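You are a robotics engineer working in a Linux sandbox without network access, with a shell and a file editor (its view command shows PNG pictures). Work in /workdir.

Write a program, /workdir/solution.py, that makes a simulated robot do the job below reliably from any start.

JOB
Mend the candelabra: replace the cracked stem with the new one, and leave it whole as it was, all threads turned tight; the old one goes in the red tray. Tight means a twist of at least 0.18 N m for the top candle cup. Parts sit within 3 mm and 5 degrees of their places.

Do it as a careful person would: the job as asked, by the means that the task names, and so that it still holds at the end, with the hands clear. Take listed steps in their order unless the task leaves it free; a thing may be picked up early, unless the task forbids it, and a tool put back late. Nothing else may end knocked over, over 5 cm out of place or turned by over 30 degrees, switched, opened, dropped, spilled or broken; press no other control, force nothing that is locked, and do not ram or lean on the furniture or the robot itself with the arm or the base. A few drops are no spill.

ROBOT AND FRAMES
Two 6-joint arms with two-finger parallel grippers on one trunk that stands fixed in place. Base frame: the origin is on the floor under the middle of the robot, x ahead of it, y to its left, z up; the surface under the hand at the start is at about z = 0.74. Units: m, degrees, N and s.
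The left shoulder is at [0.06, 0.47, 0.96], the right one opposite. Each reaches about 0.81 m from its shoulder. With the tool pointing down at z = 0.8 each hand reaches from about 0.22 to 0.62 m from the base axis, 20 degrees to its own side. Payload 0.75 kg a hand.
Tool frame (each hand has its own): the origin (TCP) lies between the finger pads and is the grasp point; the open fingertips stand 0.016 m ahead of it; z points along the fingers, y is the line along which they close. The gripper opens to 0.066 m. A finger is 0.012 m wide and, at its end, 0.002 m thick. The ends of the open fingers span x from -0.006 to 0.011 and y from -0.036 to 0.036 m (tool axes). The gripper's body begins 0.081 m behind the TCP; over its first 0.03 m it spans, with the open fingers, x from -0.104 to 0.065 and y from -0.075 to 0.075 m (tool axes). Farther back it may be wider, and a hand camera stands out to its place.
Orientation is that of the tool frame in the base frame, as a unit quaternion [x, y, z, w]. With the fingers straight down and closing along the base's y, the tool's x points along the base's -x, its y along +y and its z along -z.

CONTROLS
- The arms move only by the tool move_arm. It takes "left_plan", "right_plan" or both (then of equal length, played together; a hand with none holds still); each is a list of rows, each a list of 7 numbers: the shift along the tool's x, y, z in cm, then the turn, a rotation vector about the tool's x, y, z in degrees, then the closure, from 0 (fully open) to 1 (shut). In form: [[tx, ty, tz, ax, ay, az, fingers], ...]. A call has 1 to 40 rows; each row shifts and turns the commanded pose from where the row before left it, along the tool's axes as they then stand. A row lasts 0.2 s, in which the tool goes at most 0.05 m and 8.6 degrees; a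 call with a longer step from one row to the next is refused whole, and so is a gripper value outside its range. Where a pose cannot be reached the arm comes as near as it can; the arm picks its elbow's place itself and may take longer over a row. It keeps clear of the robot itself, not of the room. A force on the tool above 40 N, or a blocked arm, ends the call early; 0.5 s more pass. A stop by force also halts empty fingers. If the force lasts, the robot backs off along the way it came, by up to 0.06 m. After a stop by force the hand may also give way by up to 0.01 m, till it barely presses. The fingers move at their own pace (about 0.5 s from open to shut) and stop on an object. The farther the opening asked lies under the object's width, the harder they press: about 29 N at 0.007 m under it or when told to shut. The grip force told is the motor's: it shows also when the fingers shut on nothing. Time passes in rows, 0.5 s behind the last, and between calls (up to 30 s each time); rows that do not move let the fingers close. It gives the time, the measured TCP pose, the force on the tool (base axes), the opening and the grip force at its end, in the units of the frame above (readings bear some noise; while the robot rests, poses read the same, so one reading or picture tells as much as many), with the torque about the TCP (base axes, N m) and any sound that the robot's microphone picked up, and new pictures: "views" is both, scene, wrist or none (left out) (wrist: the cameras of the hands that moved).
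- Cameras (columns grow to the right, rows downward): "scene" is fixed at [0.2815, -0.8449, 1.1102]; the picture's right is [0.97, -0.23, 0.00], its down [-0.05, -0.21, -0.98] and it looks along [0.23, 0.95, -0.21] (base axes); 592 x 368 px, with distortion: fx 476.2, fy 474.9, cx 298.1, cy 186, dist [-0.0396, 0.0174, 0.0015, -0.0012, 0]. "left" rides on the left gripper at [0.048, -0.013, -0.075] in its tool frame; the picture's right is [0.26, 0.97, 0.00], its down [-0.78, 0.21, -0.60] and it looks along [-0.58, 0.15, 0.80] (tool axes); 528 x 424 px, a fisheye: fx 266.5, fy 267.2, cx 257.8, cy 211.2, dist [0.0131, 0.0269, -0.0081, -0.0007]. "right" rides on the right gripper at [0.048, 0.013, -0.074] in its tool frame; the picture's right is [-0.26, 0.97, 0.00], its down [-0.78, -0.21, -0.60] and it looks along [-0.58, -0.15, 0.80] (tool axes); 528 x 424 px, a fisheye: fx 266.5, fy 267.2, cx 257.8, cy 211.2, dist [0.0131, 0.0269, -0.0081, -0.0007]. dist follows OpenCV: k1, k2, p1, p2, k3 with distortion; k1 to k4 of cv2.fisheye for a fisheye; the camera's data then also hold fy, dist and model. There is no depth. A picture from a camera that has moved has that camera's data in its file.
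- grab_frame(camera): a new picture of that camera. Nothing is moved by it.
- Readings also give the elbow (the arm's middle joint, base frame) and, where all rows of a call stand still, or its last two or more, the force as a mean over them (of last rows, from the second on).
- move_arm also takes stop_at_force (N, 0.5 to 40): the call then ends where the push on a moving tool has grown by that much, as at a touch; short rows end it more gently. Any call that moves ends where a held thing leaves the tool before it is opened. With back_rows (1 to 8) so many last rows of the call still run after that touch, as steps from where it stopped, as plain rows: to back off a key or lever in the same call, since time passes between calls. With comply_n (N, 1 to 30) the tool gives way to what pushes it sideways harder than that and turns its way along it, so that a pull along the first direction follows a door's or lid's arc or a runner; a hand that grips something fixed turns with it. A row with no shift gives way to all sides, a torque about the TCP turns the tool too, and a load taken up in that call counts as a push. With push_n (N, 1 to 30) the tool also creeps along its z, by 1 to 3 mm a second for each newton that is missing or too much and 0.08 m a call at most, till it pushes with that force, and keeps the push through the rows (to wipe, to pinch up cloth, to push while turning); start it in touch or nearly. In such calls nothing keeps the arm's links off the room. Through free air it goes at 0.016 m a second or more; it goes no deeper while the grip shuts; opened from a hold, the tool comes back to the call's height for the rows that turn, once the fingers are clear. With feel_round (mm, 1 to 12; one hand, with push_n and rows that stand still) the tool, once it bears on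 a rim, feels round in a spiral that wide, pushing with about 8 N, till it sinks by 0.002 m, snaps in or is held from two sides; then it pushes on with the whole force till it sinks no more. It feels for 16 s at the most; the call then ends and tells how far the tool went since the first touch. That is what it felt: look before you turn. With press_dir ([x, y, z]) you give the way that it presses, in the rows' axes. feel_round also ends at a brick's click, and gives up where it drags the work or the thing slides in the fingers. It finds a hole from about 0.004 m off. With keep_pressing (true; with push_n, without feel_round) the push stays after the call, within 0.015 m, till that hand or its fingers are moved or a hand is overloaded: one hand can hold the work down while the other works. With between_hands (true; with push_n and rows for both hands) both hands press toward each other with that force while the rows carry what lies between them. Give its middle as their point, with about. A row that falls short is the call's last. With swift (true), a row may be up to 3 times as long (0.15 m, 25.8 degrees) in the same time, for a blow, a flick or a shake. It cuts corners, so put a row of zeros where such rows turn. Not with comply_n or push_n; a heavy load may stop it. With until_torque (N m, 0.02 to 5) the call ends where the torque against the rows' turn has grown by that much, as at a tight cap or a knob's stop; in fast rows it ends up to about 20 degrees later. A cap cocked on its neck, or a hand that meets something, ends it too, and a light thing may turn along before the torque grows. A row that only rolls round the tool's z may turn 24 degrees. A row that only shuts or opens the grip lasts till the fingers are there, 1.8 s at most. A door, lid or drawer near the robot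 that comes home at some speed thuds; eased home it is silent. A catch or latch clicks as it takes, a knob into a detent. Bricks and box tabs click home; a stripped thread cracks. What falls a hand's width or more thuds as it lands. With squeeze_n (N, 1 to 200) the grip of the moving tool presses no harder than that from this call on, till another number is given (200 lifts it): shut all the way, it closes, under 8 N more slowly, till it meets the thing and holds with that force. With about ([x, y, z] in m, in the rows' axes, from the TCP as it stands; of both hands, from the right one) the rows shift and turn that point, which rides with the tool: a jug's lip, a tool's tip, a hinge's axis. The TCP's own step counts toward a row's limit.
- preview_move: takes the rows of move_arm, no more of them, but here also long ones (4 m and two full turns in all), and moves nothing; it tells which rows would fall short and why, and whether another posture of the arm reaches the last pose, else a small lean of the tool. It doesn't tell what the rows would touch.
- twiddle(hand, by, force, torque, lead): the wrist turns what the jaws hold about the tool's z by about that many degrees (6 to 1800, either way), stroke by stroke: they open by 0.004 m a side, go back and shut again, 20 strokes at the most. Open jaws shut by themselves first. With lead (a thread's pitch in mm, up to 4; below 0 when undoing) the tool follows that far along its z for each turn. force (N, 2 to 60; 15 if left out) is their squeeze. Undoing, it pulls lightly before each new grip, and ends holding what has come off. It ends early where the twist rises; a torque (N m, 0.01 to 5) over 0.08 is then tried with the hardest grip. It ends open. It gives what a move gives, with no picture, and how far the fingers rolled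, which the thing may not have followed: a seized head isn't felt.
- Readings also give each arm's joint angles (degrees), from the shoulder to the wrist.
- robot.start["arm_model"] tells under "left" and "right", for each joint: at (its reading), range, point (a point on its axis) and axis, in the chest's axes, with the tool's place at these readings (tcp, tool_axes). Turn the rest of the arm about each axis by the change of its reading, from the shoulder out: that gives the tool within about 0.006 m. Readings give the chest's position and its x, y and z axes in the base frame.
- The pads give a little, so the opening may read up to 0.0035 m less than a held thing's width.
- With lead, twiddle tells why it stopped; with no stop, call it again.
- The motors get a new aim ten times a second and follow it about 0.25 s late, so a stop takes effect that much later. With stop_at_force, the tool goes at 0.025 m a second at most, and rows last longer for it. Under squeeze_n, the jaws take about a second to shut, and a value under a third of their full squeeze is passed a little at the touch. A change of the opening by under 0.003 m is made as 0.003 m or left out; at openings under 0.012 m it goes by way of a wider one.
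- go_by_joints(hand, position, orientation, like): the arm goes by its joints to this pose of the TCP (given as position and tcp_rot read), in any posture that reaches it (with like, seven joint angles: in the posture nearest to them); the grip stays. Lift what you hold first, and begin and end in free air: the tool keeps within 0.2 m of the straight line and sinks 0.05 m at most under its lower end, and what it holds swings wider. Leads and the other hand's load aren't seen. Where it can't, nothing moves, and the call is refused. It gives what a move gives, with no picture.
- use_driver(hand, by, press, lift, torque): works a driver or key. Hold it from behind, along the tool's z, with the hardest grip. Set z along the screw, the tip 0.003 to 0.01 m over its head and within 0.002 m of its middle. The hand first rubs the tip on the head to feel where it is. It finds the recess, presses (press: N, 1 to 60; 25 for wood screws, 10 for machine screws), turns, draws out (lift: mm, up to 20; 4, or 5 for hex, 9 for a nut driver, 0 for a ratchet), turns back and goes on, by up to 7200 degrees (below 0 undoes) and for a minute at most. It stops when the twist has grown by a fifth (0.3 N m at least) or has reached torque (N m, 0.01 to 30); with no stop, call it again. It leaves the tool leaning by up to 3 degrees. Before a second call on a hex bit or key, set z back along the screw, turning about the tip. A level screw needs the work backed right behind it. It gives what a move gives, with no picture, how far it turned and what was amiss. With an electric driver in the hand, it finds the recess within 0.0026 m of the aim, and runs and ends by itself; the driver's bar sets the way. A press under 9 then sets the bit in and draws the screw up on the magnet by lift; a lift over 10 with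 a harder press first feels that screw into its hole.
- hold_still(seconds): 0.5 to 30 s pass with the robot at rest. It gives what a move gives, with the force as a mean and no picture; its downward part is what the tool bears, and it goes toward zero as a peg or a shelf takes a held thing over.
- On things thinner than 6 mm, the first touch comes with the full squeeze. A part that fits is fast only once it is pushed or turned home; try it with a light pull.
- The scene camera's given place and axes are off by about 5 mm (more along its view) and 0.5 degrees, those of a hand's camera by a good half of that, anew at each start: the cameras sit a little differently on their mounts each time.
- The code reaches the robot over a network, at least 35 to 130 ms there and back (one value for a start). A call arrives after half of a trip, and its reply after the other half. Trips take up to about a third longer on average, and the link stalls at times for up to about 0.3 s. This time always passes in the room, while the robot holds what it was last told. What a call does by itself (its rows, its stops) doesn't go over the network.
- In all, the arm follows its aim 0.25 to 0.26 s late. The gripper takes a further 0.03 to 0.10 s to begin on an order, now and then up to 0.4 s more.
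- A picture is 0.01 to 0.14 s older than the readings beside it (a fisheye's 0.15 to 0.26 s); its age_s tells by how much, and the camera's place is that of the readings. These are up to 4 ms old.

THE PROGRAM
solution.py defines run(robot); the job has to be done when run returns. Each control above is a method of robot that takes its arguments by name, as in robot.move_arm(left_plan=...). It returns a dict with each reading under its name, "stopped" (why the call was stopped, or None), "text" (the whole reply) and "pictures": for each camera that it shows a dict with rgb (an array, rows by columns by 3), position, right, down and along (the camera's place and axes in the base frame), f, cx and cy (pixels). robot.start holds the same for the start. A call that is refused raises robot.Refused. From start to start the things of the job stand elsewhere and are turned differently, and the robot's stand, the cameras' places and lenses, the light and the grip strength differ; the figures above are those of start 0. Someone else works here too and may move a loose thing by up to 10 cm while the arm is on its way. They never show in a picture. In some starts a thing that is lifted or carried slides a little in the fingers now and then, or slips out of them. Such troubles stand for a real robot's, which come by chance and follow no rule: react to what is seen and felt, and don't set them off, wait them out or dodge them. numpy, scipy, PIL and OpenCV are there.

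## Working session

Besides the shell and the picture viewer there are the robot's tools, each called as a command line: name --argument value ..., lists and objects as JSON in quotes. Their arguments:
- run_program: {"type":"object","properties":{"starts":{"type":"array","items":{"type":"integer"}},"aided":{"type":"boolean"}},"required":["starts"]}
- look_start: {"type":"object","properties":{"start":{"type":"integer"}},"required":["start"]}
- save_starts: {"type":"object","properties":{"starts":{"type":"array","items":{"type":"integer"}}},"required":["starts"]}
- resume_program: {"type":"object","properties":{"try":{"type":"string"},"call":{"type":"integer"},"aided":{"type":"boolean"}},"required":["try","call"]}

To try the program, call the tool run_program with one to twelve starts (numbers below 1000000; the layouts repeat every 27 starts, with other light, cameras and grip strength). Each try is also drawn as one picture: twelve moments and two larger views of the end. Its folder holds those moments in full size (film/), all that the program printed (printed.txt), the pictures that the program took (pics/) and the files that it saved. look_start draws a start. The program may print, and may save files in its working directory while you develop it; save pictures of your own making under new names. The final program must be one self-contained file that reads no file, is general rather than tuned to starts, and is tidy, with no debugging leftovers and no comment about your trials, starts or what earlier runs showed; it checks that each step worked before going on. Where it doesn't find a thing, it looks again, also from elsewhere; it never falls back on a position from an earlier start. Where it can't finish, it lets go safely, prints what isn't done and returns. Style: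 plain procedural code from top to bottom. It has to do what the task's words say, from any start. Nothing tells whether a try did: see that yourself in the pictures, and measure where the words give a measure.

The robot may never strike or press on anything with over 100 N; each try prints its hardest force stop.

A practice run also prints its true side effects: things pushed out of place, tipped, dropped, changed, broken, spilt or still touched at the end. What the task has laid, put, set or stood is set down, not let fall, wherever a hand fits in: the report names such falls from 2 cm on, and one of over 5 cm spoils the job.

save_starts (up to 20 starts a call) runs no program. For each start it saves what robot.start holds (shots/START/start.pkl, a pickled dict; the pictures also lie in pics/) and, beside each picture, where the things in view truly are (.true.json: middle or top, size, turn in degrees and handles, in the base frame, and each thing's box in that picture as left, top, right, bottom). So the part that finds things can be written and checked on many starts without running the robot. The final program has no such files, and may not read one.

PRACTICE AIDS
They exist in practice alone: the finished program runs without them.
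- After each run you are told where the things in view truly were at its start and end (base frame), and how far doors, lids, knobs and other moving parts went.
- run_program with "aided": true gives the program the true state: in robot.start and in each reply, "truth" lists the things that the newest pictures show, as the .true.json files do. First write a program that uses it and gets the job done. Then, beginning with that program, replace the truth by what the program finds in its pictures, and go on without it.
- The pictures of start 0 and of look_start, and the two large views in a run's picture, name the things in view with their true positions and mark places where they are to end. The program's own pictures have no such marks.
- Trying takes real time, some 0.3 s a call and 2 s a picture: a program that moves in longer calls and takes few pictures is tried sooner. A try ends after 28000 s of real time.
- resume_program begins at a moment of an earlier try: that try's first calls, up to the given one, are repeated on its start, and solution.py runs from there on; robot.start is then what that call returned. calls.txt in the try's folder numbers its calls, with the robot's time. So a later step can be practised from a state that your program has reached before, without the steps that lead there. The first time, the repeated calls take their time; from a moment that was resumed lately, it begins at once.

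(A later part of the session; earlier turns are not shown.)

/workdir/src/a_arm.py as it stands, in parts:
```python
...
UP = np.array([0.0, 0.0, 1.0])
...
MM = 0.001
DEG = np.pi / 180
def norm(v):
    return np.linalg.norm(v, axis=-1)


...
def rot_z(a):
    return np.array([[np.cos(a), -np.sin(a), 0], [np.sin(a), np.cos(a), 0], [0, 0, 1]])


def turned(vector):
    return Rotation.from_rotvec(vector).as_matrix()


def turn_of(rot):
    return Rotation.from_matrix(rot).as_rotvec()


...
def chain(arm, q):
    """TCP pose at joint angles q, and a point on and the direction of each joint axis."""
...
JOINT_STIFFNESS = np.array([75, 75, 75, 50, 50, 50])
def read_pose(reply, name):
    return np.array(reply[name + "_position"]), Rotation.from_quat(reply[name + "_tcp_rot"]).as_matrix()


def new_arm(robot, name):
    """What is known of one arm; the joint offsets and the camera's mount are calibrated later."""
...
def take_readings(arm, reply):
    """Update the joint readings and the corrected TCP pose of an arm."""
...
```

```bash
cd /workdir && cat dev/o.sh dev/t3.py dev/fits.py dev/offline.py dev/par.sh; nproc; free -g; dev/o.sh 014_start29 24 141 | cut -c1-200 | head -190
```

```text
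#!/bin/bash
# o.sh run from [to] [grep]
awk -v a=$2 -v b=${3:-99999} '{n=substr($1,2)+0} /^\[/{ok=(n>=a && n<=b)} ok' /workdir/runs/$1*/out.txt | sed 's/  */ /g; s/\[ /[/g' | grep -E "${4:-.}" | cut -c1-${W:-200}
import pickle, sys, glob
exec(open('src/a_arm.py').read())
np.set_printoptions(suppress=True, precision=2, linewidth=200)
L=pickle.load(open(glob.glob('/workdir/runs/%s*/log.pkl'%sys.argv[1])[0],'rb'))
arm=new_arm(Record(start=L[0][2]),'left')
for i in range(int(sys.argv[2]),int(sys.argv[3])+1):
    n,k,r=L[i]
    if 'left_plan' not in k: continue
    take_readings(arm,r); q=np.array(r['left_joint angles'])[JOINTS]*JOINT_SIGNS['left']
    tcp,R,pts,ax=chain(arm,arm.q); tau=np.cross(ax,tcp-pts)@arm.force+ax@arm.torque
    o=heading(arm.q[0]); d=read_pose(r,'left')[0]-chain(arm,q*DEG)[0]
    print(i,len(k['left_plan']),'q',q[[0,1,2,4]],'aim',r['aim'][[0,1,2,4]]/DEG,'est',(arm.q-tau/JOINT_STIFFNESS)[[0,1,2,4]]/DEG,'z %.1f'%(r['left_position'][2]*1000),'p-fk %.1f %.1f'%(d@o/MM,d[2]/MM))
# usage: fits.py run cols scale idx...   (idx: fit number, or cN for the picture of call N)
import sys, pickle, numpy as np, cv2
def draw(im, px, label, half=None):
    im = np.clip(im, 0, 255).astype(np.uint8)
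    if len(px): c = (px.min(0)+px.max(0))/2; r = half or np.ptp(px, axis=0).max()/2*1.15+15
    else: c = np.array([im.shape[1]/2, im.shape[0]/2]); r = half or im.shape[1]/2
    s = 290/r*(-1 if im.shape[1] == 528 else 1); M = np.array([[s, 0, 290-c[0]*s], [0, s, 290-c[1]*s]])
    out = cv2.warpAffine(im, M, (580, 580), flags=cv2.INTER_CUBIC)
    for p in px@M[:, :2].T+M[:, 2]: cv2.circle(out, (int(round(p[0])), int(round(p[1]))), 1, (0, 255, 0), -1)
    cv2.putText(out, label, (5, 24), 0, 0.8, (255, 255, 0), 2); return out
def sheet(ims, cols, scale):
    while len(ims) % cols: ims.append(np.zeros_like(ims[0]))
    W = np.vstack([np.hstack(ims[i:i+cols]) for i in range(0, len(ims), cols)])
    cv2.imwrite('/workdir/dev/m.png', cv2.resize(W, None, fx=scale, fy=scale, interpolation=cv2.INTER_AREA)[..., ::-1])
if __name__ == '__main__':
    import glob
    d = glob.glob('/workdir/runs/%s*' % sys.argv[1])[0]; L = pickle.load(open(d+'/log.pkl', 'rb')); F = pickle.load(open(d+'/fits.pkl', 'rb')); ims = []
    for a in sys.argv[4:]:
        if a[0] in 'cz':
            for c, p in L[int(a[1:])][2]['pictures'].items(): ims.append(draw(p['rgb'], np.zeros((0, 2)), a, 110 if a[0] == 'z' else None))
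        else:
            for im, px in F[int(a)][1]: ims.append(draw(L[im[0]][2]['pictures'][im[1]]['rgb'] if isinstance(im, tuple) else im, px, a))
    sheet(ims, int(sys.argv[2]), float(sys.argv[3]))
# usage: offline.py run [upto]  -- replays a logged run through the current solution.py
import sys, glob, os, runpy, pickle
d = os.path.basename(glob.glob('/workdir/runs/%s*' % sys.argv[1])[0])
G = {}; exec(compile(open('/workdir/solution.py').read(), 'solution.py', 'exec'), G)
G['run'](None, (d, int(sys.argv[2]) if len(sys.argv) > 2 else 10**6))
idx = {id(p['rgb']): (i, c) for i, e in enumerate(G['_R'].log) for c, p in e[2].get('pictures', {}).items()}
pickle.dump([(n, [(idx.get(id(im), im), px) for im, px in vs]) for n, vs in G['_FITS']], open('/workdir/runs/%s/fits.pkl' % d, 'wb'))
#!/bin/bash
# par.sh pattern grep : offline-replay all runs matching pattern
cd /workdir; ls runs | grep -E "$1" | OFF=1 OMP_NUM_THREADS=1 xargs -P2 -I{} sh -c "python3 dev/offline.py {} > runs/{}/off.txt 2>&1; grep -E '$2|Error|GiveUp|MISMATCH' runs/{}/off.txt | sed 's/  */ /g; s/^/{} /' | cut -c1-${W:-230}"
2
               total        used        free      shared  buff/cache   available
Mem:               3           0           3           0           0           3
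Swap:              0           0           0
[24 58s] mv l 27 [440.3 46.2 994.9] err [2.6 1.1 -5.1] q [-2. 98. 156.] F [4.6 -5.1 1.7] gap 66.1
[25 59s] mv l 1 [439.1 45. 986.7] err [1.3 -0. -11.9] q [-2. 96. 156.] F [8.7 -8.2 2.3] gap 66.1
[26 59s] fit#73 l brass3 [443.8 38.7 916.2] tilt [-1.1 1. ] yaw 1 sc 0.82 sup 0.72 n 111
[27 61s] mv l 2 [441. 41.7 978.8] err [-0.4 0.3 1.8] q [-3. 96. 156.] F [-5.4 7.4 -2.1] gap 66.1
[28 63s] mv l 5 [443.4 37.7 938.8] err [-0.1 -1.3 -3.4] q [-3. 95. 156.] F [5.1 -5.1 1.5] gap 66.1
[29 63s] fit#74 l brass3 [444.6 38.9 917. ] tilt [1.7 -0.5] yaw 3 sc 0.73 sup 0.91 n 165
[30 64s] mv l 1 [443.6 37.8 939.9] err [-0.9 -1.2 -2.1] q [-3. 95. 156.] F [4.9 -5.2 0.2] gap 66.1
[31 65s] mv l 1 [443.6 38.6 934.8] err [-1.3 -0.1 -7.2] q [-3. 94. 156.] F [6.9 -8.4 0.8] gap 66.1
[32 66s] mv l 1 [443.4 39.6 943.3] err [-0.4 -0.4 1.3] q [-3. 95. 156.] F [0. -0.6 -0.3] gap 66.1
[33 67s] gap l 0 -> 28.3 [443.1 39.3 942.4]
[34 71s] roll -158.42 lag -0.69 [443.8 39.7 942.7] F [-5.7 6.5 -2.4] Tz -0.01 gap 27.7
[35 72s] gap l 44.5 -> 44.8 [443.8 39.6 940.7]
[36 75s] roll 155.65 lag 0.25 [444.9 39.1 943. ] F [4.9 -5.3 0.5] Tz 0.02 gap 44.8
[37 75s] TRUTH foot 449 38 833 y-13 t0; collar 449 38 840 y-13 t0; piece 449 38 870 y-13 t0; ball 449 38 887 y-13 t0; pan 449 38 909 y-13 t0; cup 449 38 934 y-64 t0; stem 449 38 800 y-13 t0
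[37 75s] fit#75 l brass3 [445.3 39.3 914.9] tilt [1.7 -0.6] yaw 3 sc 0.69 sup 0.87 n 165
[38 76s] mv l 1 [446.1 38.3 943.1] err [0.1 -0.6 3.2] q [-3. 96. 156.] F [3.6 -3.9 0.8] gap 44.8
[39 78s] mv l 1 [446.9 37.7 940.3] err [0.2 0. 0.4] q [-3. 95. 156.] F [5.4 -5.1 1.4] gap 44.8
[40 79s] mv l 1 [445.6 39. 947.7] err [-0.4 0.8 7.7] q [-3. 95. 156.] F [-6.4 5.8 -1.8] gap 44.8
[41 80s] gap l 0 -> 28.0 [445.6 38.8 948. ]
[42 83s] roll -158.53 lag -0.57 [444.5 35.1 946.7] F [7.7 -8.1 7.6] Tz 0.01 gap 27.7
[43 84s] gap l 44.5 -> 44.8 [444.8 38.8 947.1]
[44 87s] roll 155.61 lag 0.28 [445.7 38.6 939.6] F [-0.2 0.6 -0.7] Tz -0.04 gap 44.8
[45 87s] TRUTH foot 450 35 833 y-10 t0; collar 450 35 840 y-10 t0; piece 450 35 870 y-9 t0; ball 450 35 887 y-9 t0; pan 450 35 909 y-9 t0; cup 450 35 935 y-107 t0; stem 450 35 800 y-10 t0
[45 87s] fit#76 l brass3 [445.6 36.5 920.3] tilt [1.5 -0.2] yaw 3 sc 0.73 sup 0.97 n 168
[46 89s] mv l 1 [446.7 37.7 942.9] err [0.6 1. -2.3] q [-3. 95. 156.] F [4.2 -4.5 1.2] gap 44.8
[47 90s] mv l 1 [445.2 39.5 939. ] err [-0.7 2.9 -6.3] q [-3. 95. 156.] F [1.3 -2.1 -0.1] gap 44.8
[48 91s] mv l 1 [446.9 37.3 945.5] err [0.7 0.9 0.2] q [-3. 94. 156.] F [4.6 -5.8 0.9] gap 44.8
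[49 92s] gap l 0 -> 28.0 [444.1 37.2 944.4]
[50 95s] roll -158.38 lag -0.73 [444.3 35.1 943.9] F [-0.9 0.5 -0.4] Tz 0.03 gap 27.4
[51 96s] gap l 44.5 -> 44.5 [445.1 35.9 948.2]
[52 100s] roll 155.71 lag 0.18 [445. 36.8 946.4] F [-3.2 2.7 -0.8] Tz 0.05 gap 44.5
[53 100s] TRUTH foot 450 35 833 y-9 t0; collar 450 35 840 y-9 t0; piece 450 35 870 y-8 t0; ball 449 35 887 y-8 t0; pan 449 35 909 y-8 t0; cup 450 35 936 y-150 t0; stem 450 35 800 y-9 t0
[53 100s] fit#77 l brass3 [445.2 36.4 923.6] tilt [1.7 -0.3] yaw 3 sc 0.74 sup 0.94 n 166
[54 101s] mv l 1 [445.9 35.5 945.2] err [-0.5 0.4 -3.4] q [-3. 95. 156.] F [5.4 -6.6 1.3] gap 44.5
[55 102s] mv l 1 [444.8 36.7 941.5] err [-0.7 0.1 -7.1] q [-3. 94. 156.] F [8. -9.3 1.7] gap 44.5
[56 103s] mv l 1 [444.2 37.1 943.9] err [-0.3 -0.6 -4.5] q [-3. 95. 156.] F [8.2 -8.8 2. ] gap 44.5
[57 104s] gap l 0 -> 28.3 [443.7 36.6 944.3]
[58 108s] roll -158.34 lag -0.77 [443.9 38.4 945. ] F [2.4 -2.7 -0.5] Tz -0.03 gap 28.3
[59 108s] gap l 44.5 -> 44.2 [443.4 38.1 945.3]
[60 112s] roll 155.83 lag 0.06 [444.2 37.5 944.6] F [8.1 -8.6 1.1] Tz -0.02 gap 44.2
[61 112s] TRUTH foot 449 37 833 y-4 t0; collar 449 37 840 y-4 t0; piece 449 37 870 y-4 t0; ball 449 37 887 y-4 t0; pan 449 37 909 y-4 t0; cup 449 37 937 y166 t0; stem 449 37 800 y-4 t0
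[61 112s] fit#78 l brass3 [444.7 38. 919.9] tilt [1.8 -0.3] yaw 3 sc 0.74 sup 0.92 n 165
[62 113s] gap l 0 -> 27.7 [444.4 38.2 944. ]
[63 116s] roll -158.53 lag -0.58 [443. 38.8 946.4] F [-6. 6.9 -12.1] Tz -0.01 gap 27.7
[64 118s] gap l 44.5 -> 44.5 [443.7 37.4 946.9]
[65 121s] roll 155.79 lag 0.1 [443.7 37.8 943.3] F [8. -8.7 1.3] Tz -0.02 gap 44.5
[66 121s] TRUTH foot 450 34 833 y0 t0; collar 450 34 840 y0 t0; piece 450 34 870 y1 t0; ball 450 34 887 y1 t0; pan 450 34 909 y1 t0; cup 450 34 938 y116 t0; stem 450 34 800 y0 t0
[66 121s] fit#79 l brass3 [446.2 35.7 923.8] tilt [1.5 -0.3] yaw 3 sc 0.74 sup 0.94 n 173
[67 122s] mv l 1 [445.7 36.7 956.5] err [0.3 -0.2 7.7] q [-3. 95. 156.] F [4.9 -4.4 1.4] gap 44.5
[68 123s] mv l 1 [446.3 35.6 953.3] err [-0.8 0.9 4.5] q [-3. 96. 156.] F [-3.9 4.1 -1.5] gap 44.5
[69 124s] mv l 1 [447.2 34.8 948.3] err [-0.6 0.5 -0.6] q [-3. 95. 156.] F [5.5 -6.9 1.6] gap 44.5
[70 125s] gap l 0 -> 27.7 [447. 35.1 947.6]
[71 129s] roll -158.35 lag -0.76 [445.5 31. 948.8] F [9. -10. 3.] Tz -0.03 gap 27.4
[72 130s] gap l 44.5 -> 44.5 [445.6 34.1 953.4]
[73 133s] roll 155.49 lag 0.4 [445.8 34.1 956.9] F [-2.4 3.5 0.3] Tz -0.03 gap 44.5
[74 133s] TRUTH foot 451 30 833 y6 t0; collar 451 30 840 y6 t0; piece 451 30 870 y6 t0; ball 451 30 887 y6 t0; pan 451 30 909 y5 t0; cup 451 30 939 y72 t0; stem 451 30 800 y6 t0
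[74 133s] fit#80 l brass3 [446.9 31.3 924.2] tilt [0.7 0.7] yaw 3 sc 0.75 sup 0.76 n 161
[75 134s] mv l 1 [447.9 30.9 951.3] err [-0.5 0.9 1.9] q [-3. 95. 156.] F [4.6 -5.5 2.3] gap 44.5
[76 136s] mv l 1 [446.7 30.9 951.7] err [-0.9 0.1 2.4] q [-3. 95. 156.] F [4.6 -5.3 2. ] gap 44.5
[77 137s] mv l 1 [447. 31. 957.8] err [-1.1 0.5 8.5] q [-3. 97. 156.] F [-5.3 5. -2.3] gap 44.5
[78 138s] gap l 0 -> 28.3 [447.4 30.8 955.3]
[79 141s] roll -158.81 lag -0.29 [445.3 28.6 955.7] F [-2. 2.7 0.3] Tz -0.04 gap 28.0
[80 142s] gap l 44.5 -> 44.2 [445.6 30.4 954.4]
[81 145s] roll 155.59 lag 0.3 [446.4 29.8 956. ] F [-1.4 3.1 -0.8] Tz -0.03 gap 44.2
[82 145s] TRUTH foot 451 27 833 y9 t0; collar 451 27 840 y9 t0; piece 451 27 870 y9 t0; ball 451 28 887 y9 t0; pan 451 28 909 y9 t0; cup 451 27 940 y38 t0; stem 451 27 800 y9 t0
[82 145s] fit#81 l brass3 [446.9 28. 923.6] tilt [0.2 1.1] yaw 2 sc 0.75 sup 0.71 n 163
[83 146s] mv l 1 [446.4 26.3 951.3] err [-2.2 -0.4 2.6] q [-3. 96. 156.] F [2.7 -2.9 1.2] gap 44.2
[84 148s] mv l 1 [446.9 26.4 954.4] err [-3. 0.9 5.4] q [-3. 96. 156.] F [1.1 0. -0.1] gap 44.2
[85 149s] mv l 1 [447.1 28.6 939.9] err [-1.6 2.7 -9. ] q [-3. 96. 156.] F [-1.4 0.6 -1.9] gap 44.2
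[86 150s] gap l 0 -> 25.8 [447.3 27.7 942.3]
[87 153s] roll -158.77 lag -0.34 [447.7 29. 949.3] F [-0.8 0. 0. ] Tz -0.06 gap 25.8
[88 155s] mv l 3 [445.4 31.1 947.7] err [-2.3 2.2 -8.6] q [-3. 92. -159.] F [6.5 -7.8 0.7] gap 25.8
[89 156s] mv l 2 [442.8 33.8 953.4] err [-2.3 2.3 -5.3] q [-3. 91. -159.] F [6.4 -7.7 0.4] gap 25.8
[90 158s] mv l 2 [441.6 35.6 1007.5] err [-1.2 1.8 7.5] q [-3. 95. -159.] F [1.8 -3. 1. ] gap 25.8
[91 163s] mv l 23 [378.2 386.1 998.8] err [-6.3 0.9 -1.2] q [-3. 79. -1.] F [1.9 -0.1 -1.5] gap 25.8
[92 166s] mv l 9 [379.1 383.6 831.5] err [-5.4 -1.5 2.8] q [-4. 48. -1.] F [0. 0.6 -0.5] gap 25.8
[93 166s] TRUTH cup 387 382 831 y-130 t1
[93 166s] fit#82 l brass3 [379.1 382.9 814.2] tilt [-0.6 1.4] yaw -168 sc 0.57 sup 0.89 n 140
[93 166s] HOLD [-1.2 -0.5 17.2] pitch 94.5 side 0.6
[94 168s] mv l 5 [378.5 384.4 768.1] err [-6.8 -1. 0.8] q [-4. 38. -1.] F [0.1 0.6 -1.2] gap 25.8
[95 170s] mv l 5 [378.3 384.2 758.6] err [-7. -1.2 3.4] q [-3. 37. -1.] F [-4. 0.3 6. ] gap 25.8
[96 171s] gap l 44.5 -> 44.8 [379.9 383.7 758.6]
[97 173s] mv l 4 [378.2 381.7 803.2] err [-5.2 -1.1 -0.3] q [-3. 44. -2.] F [0.1 0.9 -0.9] gap 44.8
[98 175s] mv l 6 [374.9 384.7 997.8] err [-3.3 3. -2.2] q [-3. 80. -2.] F [-0.8 -0.3 -0.9] gap 65.8
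[99 178s] mv l 10 [428.5 55.8 998.7] err [-0.6 1. -1.3] q [-2. 69. -2.] F [2.1 -1.7 0.6] gap 65.8
[100 180s] mv l 2 [429.4 57.2 975.9] err [0.3 2.4 -2.3] q [-2. 65. -2.] F [3. -1.5 0.4] gap 65.8
[101 180s] TRUTH cup 386 383 758 y-130 t0
[101 180s] fit#83 l brass1 [442.8 31.2 905.7] tilt [1.2 -0.5] yaw 8 sc 0.85 sup 0.97 n 109
[102 181s] mv l 3 [434.7 42.1 959.5] err [-0.1 1.7 0.3] q [-2. 64. -2.] F [-1.2 0.6 0.8] gap 65.8
[103 183s] mv l 5 [442.4 33.1 925.2] err [0.6 0.8 -0.7] q [-3. 60. -2.] F [0.9 -1. -0.4] gap 65.8
[104 183s] fit#84 l brass1 [443.6 30.5 904.2] tilt [0.3 0.2] yaw 8 sc 0.85 sup 0.83 n 159
[105 184s] mv l 1 [442.9 31.7 923.1] err [0.1 1.6 -0.7] q [-3. 60. -2.] F [-1.4 1. -1. ] gap 65.8
[106 186s] gap l 0 -> 54.9 [442.8 31.7 923.2]
[107 188s] mv l 6 [443.7 31.5 951.7] err [0.9 -0.3 -7.2] q [-3. 66. -2.] F [4. -5.7 -1.1] gap 54.9
[108 188s] TRUTH pan 451 27 937 y9 t0
[108 188s] fit#85 l brass1 [444.2 30.7 933.3] tilt [1. -0.4] yaw 9 sc 0.81 sup 0.91 n 147
[108 188s] HOLD [4.7 -0.1 17.9] pitch 71.6 side 0.5
[109 190s] mv l 2 [443.2 31.6 994.9] err [-0.5 0.1 -5.1] q [-3. 74. -1.] F [2.3 -2.4 -0.9] gap 54.9
[110 193s] mv l 11 [620.5 337.4 993.4] err [1.6 2. -6.6] q [-3. 71. -1.] F [6.4 -0.9 0.7] gap 54.9
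[111 196s] mv l 9 [616.1 334.3 827.7] err [-2.7 -1.1 -0.8] q [-3. 44. -1.] F [0.7 -1.2 -0.6] gap 54.9
[112 196s] TRUTH pan 625 333 815 y44 t1
[112 196s] fit#86 l brass1 [616.9 333.8 809.6] tilt [0.7 0.6] yaw 44 sc 0.91 sup 0.95 n 147
[112 196s] HOLD [4.9 -0.2 17.4] pitch 71.2 side 0.4
[113 198s] mv l 4 [615.9 327.5 768.6] err [-3.2 -8. 0.5] q [-4. 36. -1.] F [0.1 0.2 -1.6] gap 54.9
[114 200s] mv l 6 [618.9 329. 758.8] err [-0.2 -6.5 2.8] q [-3. 35. -2.] F [2.2 -3.1 -1. ] gap 54.9
[115 201s] gap l 70.5 -> 65.8 [619.6 331.7 758.9]
[116 202s] mv l 4 [605.2 335.2 803.2] err [-0.3 0. 1.7] q [-3. 37. -2.] F [0. -0.1 -0.1] gap 66.1
[117 202s] TRUTH pan 628 327 746 y44 t0; tub 567 544 777 y-89 t0
[118 205s] mv l 6 [604.9 336.3 1001.4] err [-0.3 1.1 1.4] q [-3. 68. -2.] F [0.7 -1. -0.6] gap 66.1
[119 208s] mv l 10 [430.7 53.5 1002.6] err [0.2 0.3 2.6] q [-2. 70. -2.] F [0.2 -0.5 0.4] gap 66.1
[120 209s] mv l 3 [432.3 53.2 953.9] err [1.8 0. 4.3] q [-2. 60. -2.] F [0.9 -2.4 0.7] gap 66.1
[121 209s] fit#87 l white1 [442.7 31.3 873.1] tilt [-0.1 -0. ] yaw 1 sc 0.68 sup 0.88 n 75
[122 211s] mv l 3 [437.3 39.8 931.4] err [1.3 0.8 1.4] q [-3. 59. -2.] F [-1.2 0.5 -1.6] gap 66.1
[123 213s] mv l 5 [444. 31.6 896.3] err [0.9 0.7 -0.4] q [-3. 56. -2.] F [-1.9 1.6 -0.9] gap 66.1
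[124 213s] fit#88 l white1 [442.8 31. 872.2] tilt [0.1 -0. ] yaw 1 sc 0.55 sup 0.94 n 117
[125 214s] mv l 1 [444.3 30.4 895.1] err [0.6 0.9 0. ] q [-3. 56. -2.] F [0.7 -0.7 -0.5] gap 66.1
[126 216s] gap l 0 -> 38.9 [444.4 30.3 895.3]
[127 219s] mv l 12 [444.8 30.8 961.2] err [0.4 0.5 -1.9] q [-3. 67. -1.] F [-1.7 1.8 -1.9] gap 38.9
[128 219s] TRUTH ball 451 28 953 y9 t0
[128 219s] fit#89 l white1 [443.6 31.4 938.2] tilt [1.2 -0.1] yaw 1 sc 0.54 sup 0.87 n 120
[128 219s] HOLD [8.1 -0.5 21.5] pitch 71.5 side 0.8
[129 220s] mv l 2 [445.2 31.5 998.9] err [0.5 0.7 -1.1] q [-3. 74. -1.] F [-3.6 3.8 -2.5] gap 38.9
[130 223s] mv l 6 [597. 176.1 1005. ] err [1. 1. 5.] q [-3. 82. -2.] F [-0.5 0.5 -0.7] gap 38.9
[131 226s] mv l 9 [595.5 173.1 833.4] err [-0.5 -1.9 0.4] q [-3. 51. -2.] F [-0.1 -0.1 -0.4] gap 38.9
[132 226s] TRUTH ball 602 171 826 y29 t1
[132 226s] fit#90 l white1 [594.7 172.9 810.3] tilt [0.2 1.6] yaw 22 sc 0.52 sup 0.88 n 121
[132 226s] HOLD [7.9 -0.5 21.6] pitch 71.9 side 1.3
[133 228s] mv l 5 [594.9 175.2 771.9] err [-1.1 0.2 -1.1] q [-3. 45. -1.] F [-0.4 0.8 -1.4] gap 38.9
[134 229s] mv l 4 [596.2 174.5 764.3] err [0.3 -0.5 3.3] q [-3. 44. -1.] F [-5.9 2.9 0.4] gap 38.9
[135 230s] gap l 55.8 -> 55.7 [598.2 174. 764.6]
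[136 232s] mv l 4 [586.8 179.9 808.2] err [0.8 -0.8 0.8] q [-3. 47. -2.] F [1.9 -1.4 -0.5] gap 55.7
[137 232s] TRUTH ball 603 173 756 y29 t0
[138 234s] mv l 6 [588.2 179.6 1002.6] err [1.4 -0.3 2.6] q [-3. 79. -1.] F [3.9 -2.5 1.7] gap 65.8
[139 236s] mv l 6 [444.8 39.5 1002.8] err [0.2 -0.3 2.8] q [-3. 95. -35.] F [-1.6 2.2 -0.7] gap 65.8
[140 238s] mv l 4 [446.4 40.5 924.9] err [1.8 0.6 -1. ] q [-2. 94. -35.] F [-0.2 -0.4 0.7] gap 65.8
[141 238s] fit#91 l brass17 [443.9 54.5 845.1] tilt [0.3 -0.4] yaw 170 sc 0.29 sup 0.26 n 275
```

```bash
cd /workdir && cat > dev/t4.py <<'E'
import pickle, sys, glob
exec(open('src/a_arm.py').read())
np.set_printoptions(suppress=True, precision=2, linewidth=200)
L=pickle.load(open(glob.glob('/workdir/runs/%s*/log.pkl'%sys.argv[1])[0],'rb'))
arm=new_arm(Record(start=L[0][2]),'left')
for i in range(int(sys.argv[2]),int(sys.argv[3])+1):
    n,k,r=L[i]
    if 'left_plan' not in k or 'aim' not in r: continue
    take_readings(arm,r); q=arm.q
    p,R=chain(arm,q)[:2]; pa,Ra=chain(arm,r['aim'])[:2]; Z=rot_z(q[0])
    print(i,len(k['left_plan']),'q',(q/DEG).round(0),'q-aim',(q-r['aim'])/DEG,'dp',((p-pa)@Z/MM).round(1),'dr',(turn_of(R@Ra.T)@Z/DEG).round(1),'F',(arm.force@Z).round(1))
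E
python3 dev/t4.py 014 84 118
```

```text
84 3 q [-48.  54.  23.  -3.  96. 156.] q-aim [-0.08  1.02 -1.67  0.04  1.11 -0.01] dp [ 0.  -0.6 -1.8] dr [ 0.1  0.5 -0.1] F [ 0.7  0.8 -0.1]
85 3 q [-48.  55.  24.  -3.  96. 156.] q-aim [ 0.1   2.16 -1.54 -0.03  1.    0.08] dp [ -0.1   1.  -14.3] dr [-0.   1.6 -0. ] F [-1.4 -0.6 -1.9]
86 1 q [-48.  55.  23.  -3.  96. 156.] q-aim [ 0.03  2.11 -1.88  0.08  0.99  0.06] dp [  0.8   0.6 -11.8] dr [ 0.1  1.2 -0.1] F [ 4.5 -0.1  0.8]
87 14 q [ -48.   54.   24.   -3.   96. -159.] q-aim [ 0.18  1.4  -1.86 -0.05  1.24  0.34] dp [ 0.   1.7 -4.7] dr [ 0.   0.8 -0.2] F [-0.5 -0.6  0. ]
88 5 q [ -48.   51.   31.   -3.   92. -159.] q-aim [ 0.04  1.64 -0.21 -0.02  0.09  0.08] dp [  0.2   0.4 -15.8] dr [-0.   1.5 -0. ] F [10.1 -0.4  0.7]
89 4 q [ -48.   49.   33.   -3.   91. -159.] q-aim [ 0.05  1.61 -0.78 -0.02  0.53  0.12] dp [  0.3   0.5 -12.3] dr [ 0.   1.4 -0.1] F [10.  -0.5  0.4]
90 4 q [ -48.   46.   28.   -3.   95. -159.] q-aim [ 0.08  1.18 -2.18  0.03  1.41 -0.12] dp [ 0.6  1.  -0.5] dr [0.  0.4 0.1] F [ 3.4 -0.7  1. ]
91 25 q [-13.  -3. 105.  -3.  79.  -1.] q-aim [ 0.28  0.03  0.38 -0.56 -0.28  0.14] dp [-0.7 -0.2 -2. ] dr [-0.5  0.1  0.3] F [ 1.9  0.3 -1.5]
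92 11 q [-14.  13. 121.  -4.  48.  -1.] q-aim [ 0.04  0.02 -0.15 -0.82  0.29  0.33] dp [ 0.1 -1.9  0.6] dr [-0.6  0.1  0.3] F [-0.1  0.6 -0.5]
94 7 q [-14.  23. 121.  -4.  38.  -1.] q-aim [-0.06  0.19  0.23 -0.97  0.16  0.81] dp [-2.8 -2.5 -1.7] dr [-0.6  0.5 -0.1] F [-0.   0.6 -1.2]
95 7 q [-14.  25. 122.  -3.  37.  -1.] q-aim [-0.29 -0.43  0.48 -0.88  0.51  0.43] dp [-3.9 -3.6  1.4] dr [-0.5  0.5 -0. ] F [-4.  -0.7  6. ]
96 1 q [-14.  25. 122.  -3.  36.  -1.] q-aim [-0.29 -0.46  0.48 -0.92  0.03  0.51] dp [-2.2 -3.6  1.4] dr [-0.5  0.  -0. ] F [-1.6 -0.1  1.8]
97 6 q [-14.  18. 121.  -3.  44.  -2.] q-aim [-0.16  0.23  0.16 -0.91  0.03  0.5 ] dp [-1.9 -3.2 -1.8] dr [-0.6  0.4  0. ] F [-0.1  0.9 -0.9]
98 8 q [-14.  -2. 104.  -3.  80.  -2.] q-aim [ 0.21  0.01  0.53 -0.41 -0.17  0.35] dp [-1.8 -0.2 -2.7] dr [-0.4  0.4 -0. ] F [-0.7 -0.5 -0.9]
99 12 q [-47.  28.  64.  -2.  69.  -2.] q-aim [-0.03  0.26  0.03 -0.19  0.03 -0.18] dp [ 0.  -0.9 -2.7] dr [-0.3  0.3  0.1] F [2.7 0.4 0.6]
100 4 q [-47.  28.  67.  -2.  65.  -2.] q-aim [-0.02  0.37  0.08  0.3   0.22 -0.18] dp [-0.9  0.7 -4.4] dr [0.2 0.7 0.1] F [3.1 1.2 0.4]
102 5 q [-48.  32.  64.  -2.  64.  -2.] q-aim [-0.05  0.24 -0.05  0.33  0.44 -0.1 ] dp [-1.3  0.5 -2.6] dr [ 0.3  0.6 -0. ] F [-1.2 -0.5  0.8]
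103 7 q [-48.  36.  64.  -3.  60.  -2.] q-aim [ 0.01  0.44 -0.23  0.24  0.47 -0.13] dp [-0.8  0.8 -3.6] dr [0.2 0.7 0.1] F [ 1.3 -0.  -0.4]
105 3 q [-48.  36.  64.  -3.  60.  -2.] q-aim [ 0.03  0.3   0.03  0.31  0.46 -0.19] dp [-1.8  1.2 -3.9] dr [0.2 0.8 0.1] F [-1.7 -0.4 -1. ]
106 1 q [-48.  36.  64.  -3.  60.  -2.] q-aim [ 0.02  0.3   0.02  0.31  0.45 -0.19] dp [-1.7  1.2 -3.8] dr [0.2 0.8 0.1] F [-1.   0.  -0.2]
107 8 q [-48.  36.  59.  -3.  66.  -2.] q-aim [ 0.03  1.17 -0.27  0.14  0.26 -0.43] dp [  0.2   0.8 -10.6] dr [-0.   1.2  0.4] F [ 6.9 -0.9 -1.1]
109 4 q [-48.  35.  51.  -3.  74.  -1.] q-aim [-0.01  0.98 -0.07  0.07  0.44 -0.11] dp [ -0.5   0.1 -10.2] dr [0.  1.4 0.1] F [ 3.3  0.1 -0.9]
110 13 q [-12.  33.  56.  -3.  71.  -1.] q-aim [ 0.42  1.39 -0.14 -0.43  0.16  0.25] dp [  1.1   2.8 -13.3] dr [-0.3  1.4  0.2] F [6.4 0.5 0.7]
111 11 q [-13.  40.  76.  -3.  44.  -1.] q-aim [ 0.09  0.59  0.61 -0.5  -0.03  0.08] dp [-4.5 -0.2 -9.5] dr [-0.4  1.2  0.2] F [ 0.9 -1.  -0.6]
113 6 q [-13.  46.  77.  -4.  36.  -1.] q-aim [-0.53  0.62  0.28 -1.08  0.35  0.43] dp [-4.8 -7.7 -8.2] dr [-0.8  1.2 -0.4] F [ 0.1  0.2 -1.6]
114 8 q [-13.  48.  76.  -3.  35.  -2.] q-aim [-0.59  0.46  0.19 -0.99  0.07  0.08] dp [-2.9 -8.  -5.7] dr [-0.8  0.7 -0.1] F [ 2.8 -2.5 -1. ]
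115 1 q [-13.  48.  76.  -4.  35.  -1.] q-aim [-0.24  0.46  0.18 -1.34  0.07  1.02] dp [-2.8 -5.1 -5.6] dr [-0.7  0.7 -0.4] F [ 1.4 -0.5 -0.2]
116 6 q [-13.  40.  81.  -3.  37.  -2.] q-aim [-0.04  0.33  0.68 -0.63 -0.3   0.4 ] dp [-3.9 -1.6 -6.7] dr [-0.4  0.7 -0.1] F [ 0.  -0.1 -0.1]
118 8 q [-13.  28.  62.  -3.  68.  -2.] q-aim [ 0.15  0.27  0.65 -0.81 -0.17 -0.04] dp [-1.3 -1.2 -6.6] dr [-0.8  0.8  0.2] F [ 0.9 -0.8 -0.6]
```

```bash
cd /workdir && cat > dev/t5.py <<'E'
import pickle, sys, glob
exec(open('src/a_arm.py').read())
np.set_printoptions(suppress=True, precision=2, linewidth=200)
L=pickle.load(open(glob.glob('/workdir/runs/%s*/log.pkl'%sys.argv[1])[0],'rb'))
nm=sys.argv[2]
arm=new_arm(Record(start=L[0][2]),nm)
print(L[0][2][nm+'_position'],L[0][2][nm+'_tcp_rot'],L[0][2][nm+'_force'],L[0][2][nm+'_torque'])
P,R=read_pose(L[0][2],nm); D=[]
for i,(n,k,r) in enumerate(L):
    if nm+'_plan' not in k: continue
    for row in k[nm+'_plan']:
        P=P+R@np.array(row[:3])/100; R=R@turned(np.array(row[3:6])*DEG)
    take_readings(arm,r)
    tcp,Rr,pts,ax=chain(arm,arm.q); tau=np.cross(ax,tcp-pts)@arm.force+ax@arm.torque
    D.append((i,len(k[nm+'_plan']),P,R,arm.q.copy(),tau,r['time_s']))
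def res(x,show=False):
    out=[]
    E=turned(x[3:6]*DEG); K=x[6:12]
    for i,n,P,R,q,tau,t in D:
        tcp,_,pts,ax=chain(arm,q); g=np.cross(ax,tcp-pts)@UP
        p,Rr=chain(arm,q-tau/K-g*x[12:18]*DEG)[:2]; Z=rot_z(q[0])
        dp=(p-(D[0][2]+E@(P-D[0][2])+x[:3]*MM))@Z/MM; dr=turn_of(Rr@(E@R).T)@Z/DEG
        if show and (i%int(sys.argv[3])==0 or norm(dp)>2): print(i,n,'%.0f'%t,(q[[0,2,4]]/DEG).round(0),dp.round(1),dr.round(1))
        out.append(np.r_[dp,dr*4])
    return np.r_[np.concatenate(out),(x[6:12]-JOINT_STIFFNESS)/20,x[12:]/3]
x=least_squares(res,np.r_[np.zeros(6),JOINT_STIFFNESS,np.zeros(6)],loss='soft_l1').x
print(x); r=res(x,True)[:-12].reshape(-1,6); print('rms',r.std(0)/[1,1,1,4,4,4])
E
python3 dev/t5.py 014 left 8
```

```text
[0.3053, 0.1788, 1.1086] [0.002, 1.0, 0.006, -0.004] [-0.9, -0.2, -1.0] [-0.01, 0.01, -0.02]
[ -0.83   0.81   7.6   -0.76  -0.65   0.08 299.54 590.2  738.89 125.11 534.22  53.11   0.    -2.57  -1.34   0.35   2.59   0.  ]
24 29 58 [-47.  28.  98.] [-0.4  2.2 -1.7] [0.  0.2 0.2]
25 3 59 [-47.  30.  96.] [ -0.3   0.2 -10.3] [0.1 1.  0. ]
27 4 61 [-47.  30.  95.] [ 0.2 -0.6  4.7] [ 0.  -0.8 -0.1]
28 7 63 [-47.  29.  95.] [ 0.1 -0.7 -3.2] [ 0.   0.1 -0.3]
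30 3 64 [-47.  29.  95.] [-0.1 -1.1 -2.1] [ 0.   0.1 -0. ]
31 3 65 [-47.  30.  94.] [-1.  -0.1 -8.8] [ 0.1  0.8 -0. ]
32 3 66 [-47.  29.  95.] [ 0.1 -0.4 -1.1] [-0.  -0.  -0.2]
35 1 72 [-47.  29.  95.] [ 0.2 -0.3 -3.3] [-0.1  0.2 -0.1]
36 14 75 [-47.  29.  95.] [ 0.8 -0.3 -2.3] [-0.1  0.1  0.1]
39 3 78 [-47.  27.  95.] [ 0.3 -1.2 -3.2] [ 0.   0.3 -0. ]
40 3 79 [-47.  28.  95.] [1.3 0.9 8.8] [ 0.1 -1.2  0.2]
41 1 80 [-47.  28.  96.] [ 1.  -0.6  7.7] [-0.1 -1.   0.1]
42 14 83 [-47.  29.  94.] [ 1.  -4.1  0. ] [-0.1 -0.5 -1. ]
43 1 84 [-47.  29.  95.] [-0.  -0.8  5.5] [-0.1 -0.6 -0.1]
46 3 89 [-47.  28.  95.] [ 0.9  0.4 -1.8] [-0.1 -0.1  0.2]
47 3 90 [-47.  29.  95.] [-0.7  1.9 -5.5] [-0.1  0.5  0.1]
48 3 91 [-47.  29.  94.] [ 0.4  2.4 -2. ] [ 0.  -0.2  0.2]
50 14 95 [-48.  28.  95.] [ 1.2 -2.  -2.2] [ 0.1 -0.2 -0.9]
51 1 96 [-47.  27.  96.] [ 1.2 -0.9  3.3] [ 0.1 -0.5 -0.2]
54 3 101 [-47.  28.  95.] [-0.4  1.6 -5.9] [ 0.   0.5 -0. ]
55 3 102 [-47.  29.  94.] [ -0.6   1.  -11.4] [-0.  1. -0.]
56 3 103 [-47.  29.  95.] [ -0.3   0.1 -11.5] [-0.1  1.1 -0.1]
57 1 104 [-47.  29.  95.] [ -0.1  -0.5 -10.1] [ 0.   0.9 -0.2]
58 14 108 [-47.  28.  95.] [-0.6  0.8 -8.2] [ 0.1  0.9 -0.7]
59 1 108 [-47.  28.  95.] [-0.6  0.5 -7.7] [-0.1  0.9 -0.2]
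60 14 112 [-47.  28.  95.] [ -0.6   0.2 -10.2] [-0.1  1.1  0.1]
62 1 113 [-47.  29.  95.] [ -0.7   1.  -10.4] [0.  1.  0.1]
63 14 116 [-47.  29.  95.] [0.3 0.1 2.1] [-0.1 -0.5 -0.6]
64 1 118 [-47.  29.  95.] [ 0.5  0.1 -4.3] [-0.1  0.2 -0. ]
65 14 121 [-47.  29.  94.] [ -1.1   0.2 -11.7] [-0.1  1.1  0.1]
69 3 124 [-47.  27.  95.] [-0.1  1.9 -5.8] [0.1 0.5 0.1]
70 1 125 [-47.  27.  95.] [-0.1  0.6 -5.5] [0.  0.4 0. ]
71 14 129 [-48.  27.  95.] [ 0.9 -3.2 -6.5] [-0.   0.2 -1. ]
72 1 130 [-47.  27.  95.] [-0.5 -0.6  0. ] [-0.   0.  -0.2]
73 14 133 [-47.  26.  96.] [ 0.4 -1.4  4.7] [-0.2 -0.5  0.2]
75 3 134 [-47.  25.  95.] [-0.5  1.6 -3.6] [-0.1  0.4  0.1]
76 3 136 [-48.  25.  95.] [-0.   0.7 -2.2] [-0.   0.2 -0.2]
77 3 137 [-48.  23.  97.] [1.2 1.7 8.6] [ 0.1 -0.9 -0.1]
78 1 138 [-48.  25.  96.] [1.1 1.1 3.1] [-0.  -0.5 -0.1]
79 14 141 [-48.  25.  95.] [ 1.4 -2.5  4.5] [ 0.  -0.9 -0.5]
80 1 142 [-48.  26.  95.] [-0. -1.  3.] [-0.1 -0.4 -0.2]
81 14 145 [-48.  25.  96.] [ 1.3 -1.9  5.7] [-0.2 -0.8  0.1]
84 3 148 [-48.  23.  96.] [-0.1 -2.1  4.5] [-0.  -0.4 -0.3]
85 3 149 [-48.  24.  96.] [ 0.5  1.7 -7. ] [ 0.   0.6 -0. ]
86 1 150 [-48.  23.  96.] [ 0.7  0.3 -6.5] [ 0.1  0.5 -0.1]
87 14 153 [-48.  24.  96.] [0.2 2.5 1.5] [ 0.1 -0.1 -0.1]
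88 5 155 [-48.  31.  92.] [ -0.4   0.6 -11. ] [ 0.   1.1 -0.1]
89 4 156 [-48.  33.  91.] [-0.3  0.7 -7.4] [ 0.   0.9 -0.1]
90 4 158 [-48.  28.  95.] [-0.4  1.6  4.7] [ 0.  -0.2  0.2]
92 11 166 [-14. 121.  48.] [ 2.  -0.7  0.5] [-0.1 -0.2  0.2]
94 7 168 [-14. 121.  38.] [-1.2 -0.6 -2.1] [-0.1  0.2 -0.2]
95 7 170 [-14. 122.  37.] [-2.2 -1.   0.1] [ 0.1  0.3 -0.1]
96 1 171 [-14. 122.  36.] [-0.5 -1.2  0.7] [ 0.  -0.3 -0.1]
97 6 173 [-14. 121.  44.] [-0.2 -1.9 -2.2] [-0.1  0.1 -0.1]
99 12 178 [-47.  64.  69.] [-0.3 -1.6  2.4] [-0.3 -0.3  0. ]
102 5 181 [-48.  64.  64.] [-0.7  0.9  2.9] [ 0.3 -0.1 -0. ]
103 7 183 [-48.  64.  60.] [-0.   0.5  3. ] [ 0.1 -0.1  0.1]
105 3 184 [-48.  64.  60.] [-0.5  1.4  3.5] [ 0.2 -0.1  0.1]
106 1 186 [-48.  64.  60.] [-0.7  0.7  3. ] [ 0.2 -0.1  0. ]
107 8 188 [-48.  59.  66.] [ 0.1  1.7 -4. ] [0.1 0.5 0.4]
109 4 190 [-48.  51.  74.] [-0.9 -0.1 -3.1] [-0.   0.6  0.1]
110 13 193 [-12.  56.  71.] [ 0.5  1.6 -6.1] [0.2 0.7 0.1]
111 11 196 [-13.  76.  44.] [-1.6  2.2 -1.8] [0.2 0.3 0.3]
113 6 198 [-13.  77.  36.] [-0.6 -6.3  0.3] [-0.2  0.2 -0.5]
114 8 200 [-13.  76.  35.] [ 0.5 -3.   1.4] [-0.  -0.1 -0.1]
115 1 201 [-13.  76.  35.] [ 0.6 -2.6  1.4] [-0.2 -0.1 -0.4]
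119 12 208 [-48.  62.  70.] [-1.2 -1.6  0.5] [ 0.   0.1 -0. ]
120 5 209 [-47.  70.  60.] [-0.8  0.4  1.5] [ 0.1 -0.   0. ]
122 5 211 [-48.  67.  59.] [-0.5  0.5  2.5] [-0.1 -0.1  0.2]
130 8 223 [-28.  32.  82.] [-1.4  0.8  6.5] [ 0.3 -0.2  0. ]
131 11 226 [-28.  60.  51.] [ 0.3 -0.5  2.1] [-0.   0.   0.1]
134 6 229 [-28.  61.  44.] [1.5 0.9 6. ] [-0.1 -0.2 -0. ]
135 1 230 [-28.  61.  44.] [2.1 1.3 4.7] [ 0.1 -0.5  0.1]
136 6 232 [-28.  65.  47.] [0.3 0.7 0.9] [-0.   0.2  0.2]
138 8 234 [-28.  39.  79.] [-0.6  0.2  2.3] [-0.   0.1 -0. ]
139 8 236 [-47.  28.  95.] [-1.  -1.2  3.1] [-0.  -0.1 -0.2]
rms [0.79 1.4  4.6  0.11 0.48 0.26]
```

```bash
cd /workdir && sed -i 's/(x\[6:12\]-JOINT_STIFFNESS)\/20/(x[6:12]-JOINT_STIFFNESS)\/2/' dev/t5.py && for r in 011 013_start27 013_start30 013_start40 013_start44; do python3 dev/t5.py $r left 1000; done; python3 dev/t5.py 013_start27 right 1000
```

```text
[0.3142, 0.1617, 1.0658] [0.001, 1.0, 0.006, -0.004] [0.7, 0.2, -0.2] [0.01, -0.05, 0.02]
[ -0.75   1.07   9.3   -1.18  -0.91  -0.1   87.49 270.97 279.95  51.88 123.26  49.87  -0.    -3.33  -1.21   2.02   0.3    0.  ]
11 7 18 [ -5. 122.  43.] [-1.3  0.  -1.9] [0.2 0.3 0.1]
33 7 52 [-49. 152. -12.] [ 2.2 -1.5  2.9] [-0.1 -0.7 -0.2]
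35 6 54 [-49. 143.  11.] [ 1.1 -1.3  4.1] [ 0.2 -0.5 -0.1]
36 15 58 [-49.  60.  88.] [ 1.5 -1.5  3.3] [-0.3 -0.8 -0.1]
38 5 60 [-49.  67.  81.] [ 1.5 -0.2  1.4] [-0.1 -0.4  0. ]
39 3 61 [-49.  67.  81.] [-0.7  2.1 -2.1] [0.1 0.4 0.1]
40 3 62 [-49.  67.  81.] [ 0.1  2.5 -0.4] [ 0.3 -0.   0.3]
41 3 63 [-49.  67.  81.] [-0.7 -1.2 -2.9] [-0.   0.6  0.1]
49 1 70 [-49.  67.  81.] [1.  1.7 0.5] [ 0.2 -0.1 -0.7]
50 1 71 [-49.  67.  81.] [ 0.1  1.2 -2.2] [ 0.1  0.3 -0.3]
52 2 72 [-49.  67.  81.] [-0.5  1.5 -2.3] [ 0.1  0.4 -0.1]
61 4 97 [-49.  66.  84.] [ 2.4 -0.1 10.1] [ 0.2 -1.9 -0.3]
64 2 109 [-49.  67.  81.] [-2.   2.3 -5.5] [0.1 1.3 0.1]
65 3 110 [-49.  67.  81.] [0.7 1.8 4.8] [ 0.1 -0.5  0.1]
67 15 115 [-49.  67.  81.] [-1.  -2.2 -1.8] [-0.1  0.4  0.3]
68 3 116 [-49.  67.  81.] [-0.5 -2.6 -1.3] [-0.1  0.2  0. ]
72 4 122 [-49.  67.  82.] [1.4 0.9 3.6] [ 0.2 -1.1 -0.3]
73 2 123 [-49.  67.  81.] [-0.9  1.2 -1.9] [ 0.1  0.4 -0. ]
78 15 134 [-49.  67.  81.] [0.9 3.6 1. ] [ 0.2 -0.4 -0.3]
80 4 136 [-49.  67.  82.] [ 1.  -0.   6.3] [ 0.1 -1.3 -0.3]
81 2 137 [-49.  67.  81.] [-1.6 -2.6  0.2] [-0.1  0.3 -0.5]
82 1 138 [-49.  67.  81.] [-0.9  1.7  0.9] [-0.1  0.1  0.1]
84 3 142 [-49.  68.  81.] [1.1 2.5 1.8] [ 0.1 -0.5  0.1]
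86 15 147 [-49.  68.  81.] [-0.8  2.7 -3.9] [-0.1  0.6 -0.2]
88 4 149 [-49.  68.  82.] [ 2.4  0.9 10. ] [ 0.  -2.1 -0. ]
89 2 150 [-49.  68.  81.] [-1.7 -1.6 -5.2] [-0.1  0.9 -0.2]
92 3 156 [-49.  67.  81.] [-0.1  3.5  0.5] [ 0.2 -0.   0.4]
93 1 157 [-49.  67.  81.] [-1.2 -0.9 -1.6] [-0.   0.4 -0.1]
94 15 161 [-49.  67.  81.] [ 0.1 -2.9  0.4] [-0.1 -0.1 -0.8]
96 4 162 [-49.  67.  82.] [ 2.  -2.8  9.7] [ 0.1 -1.8 -0.5]
97 2 163 [-49.  67.  81.] [-1.2  2.8  0.4] [0.1 0.2 0.4]
99 15 168 [-49.  67.  81.] [ 0.6 -2.3  0.8] [-0.2 -0.2  0.3]
104 4 176 [-49.  67.  82.] [ 1.2 -1.1  7.3] [ 0.  -1.4 -0.2]
108 3 183 [-49.  67.  81.] [1.3 0.6 2.3] [-0.  -0.5  0.2]
rms [0.99 1.45 2.83 0.14 0.57 0.3 ]
[0.295, 0.2976, 1.1277] [0.001, 1.0, 0.005, -0.004] [0.2, 0.2, -0.3] [-0.02, 0.02, 0.0]
[ 2.26 -4.31  6.77 -0.75 -0.82 -0.17 75.19 75.07 75.65 50.13 50.39 50.   -0.    0.55 -3.17  0.02 -4.23  0.  ]
9 10 16 [-20.  91.  77.] [ 2.3 -1.9  2.5] [-0.2 -0.9 -0.4]
11 7 18 [ -5. 122.  44.] [ 0.2  3.6 -2.2] [0.3 0.5 0.2]
rms [1.36 2.04 1.82 0.18 0.52 0.25]
[0.268, 0.1087, 1.0653] [0.003, 1.0, 0.006, -0.004] [0.0, 0.4, -0.5] [-0.01, 0.0, 0.0]
[ 0.65 -0.51  7.17 -0.88 -0.37  0.06 75.09 75.08 75.13 50.   50.15 50.   -0.   -1.36 -2.92  0.04 -1.47  0.  ]
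11 7 17 [ -5. 121.  44.] [-0.1 -0.9  2.4] [-0.1 -0.1 -0.3]
13 9 20 [-42. 134.  31.] [-0.9  1.9 -1. ] [0.1 0.1 0.1]
rms [0.65 1.03 1.43 0.08 0.26 0.26]
[0.2811, 0.0657, 1.0968] [0.002, 1.0, 0.008, -0.004] [0.8, 0.6, -0.4] [0.01, 0.02, -0.01]
[0.3614, 0.3992, 1.1085] [0.001, 1.0, 0.001, -0.007] [-0.1, -0.2, -0.1] [0.0, -0.01, -0.01]
[ 2.03 -1.8   6.22 -0.58 -0.96  0.14 75.09 75.05 75.54 50.04 50.3  50.01 -0.   -1.63 -3.05  0.03 -4.02  0.  ]
7 13 13 [-63. 105.  69.] [ 1.  -0.3  2.7] [ 0.4 -0.4 -0.1]
11 7 18 [ -5. 122.  44.] [-0.5  2.  -1.8] [0.3 0.5 0. ]
rms [1.   1.19 1.6  0.13 0.35 0.17]
[0.2882, -0.013, 1.0644] [-0.003, 1.0, -0.007, -0.004] [0.9, 1.4, 0.4] [-0.04, -0.01, -0.01]
[-2.52 -3.39 11.24  0.83 -0.59 -0.18 75.23 75.01 75.42 50.11 50.58 50.   -0.   -3.24 -2.78  0.2   4.23  0.  ]
1 14 3 [66. 84. 76.] [-1.9 -3.9 -4.4] [-0.   1.  -0.1]
rms [1.6  2.35 2.33 0.23 0.53 0.12]Traceback (most recent call last):
  File "/workdir/dev/t5.py", line 26, in <module>
    x=least_squares(res,np.r_[np.zeros(6),JOINT_STIFFNESS,np.zeros(6)],loss='soft_l1').x
      ~~~~~~~~~~~~~^^^^^^^^^^^^^^^^^^^^^^^^^^^^^^^^^^^^^^^^^^^^^^^^^^^^^^^^^^^^^^^^^^^
    return func(*args, **kwargs)
    vector_fun = VectorFunction(
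        fun_wrapped,
    ...<6 lines>...
        workers=workers
    )
    self._update_fun()
    ~~~~~~~~~~~~~~~~^^
    self.f = self.fun_wrapped(xp_copy(self.x))
             ~~~~~~~~~~~~~~~~^^^^^^^^^^^^^^^^^
    return np.atleast_1d(self.fun(x))
                         ~~~~~~~~^^^
    return self.f(x, *self.args, **self.kwargs)
           ~~~~~~^^^^^^^^^^^^^^^^^^^^^^^^^^^^^^
  File "/workdir/dev/t5.py", line 25, in res
    return np.r_[np.concatenate(out),(x[6:12]-JOINT_STIFFNESS)/2,x[12:]/3]
                 ~~~~~~~~~~~~~~^^^^^
ValueError: need at least one array to concatenate
```

```bash
cd /workdir && dev/o.sh 014 0 24 calib; python3 dev/fits.py 014 3 0.75 z93 z112 z132 c108 c128 c137
```

```text
[14 20s] calib (np.float64(0.9254058797718298), array([0. , 0. , 0.74])) [array([-1.41, 0.07, 0.08, 2.77, 1.67, 1.42]), array([2.98, 0.25, -0.55, -7. , 1.38, -2.59])]
[23 43s] calib (np.float64(0.918859208676441), array([0.442, 0.04 , 0.739])) [array([-1.03, 0.24, -0.13, 2.82, 1.88, 1.56]), array([3. , 0.8 , -0.42, -7.24, 0.46, -2.48])]
[23 43s] calib (np.float64(0.9190600522193212), array([0.442, 0.04 , 0.739])) [array([-1.03, 0.25, -0.11, 2.83, 1.84, 1.56]), array([3. , 0.8 , -0.42, -7.24, 0.46, -2.48])]
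```

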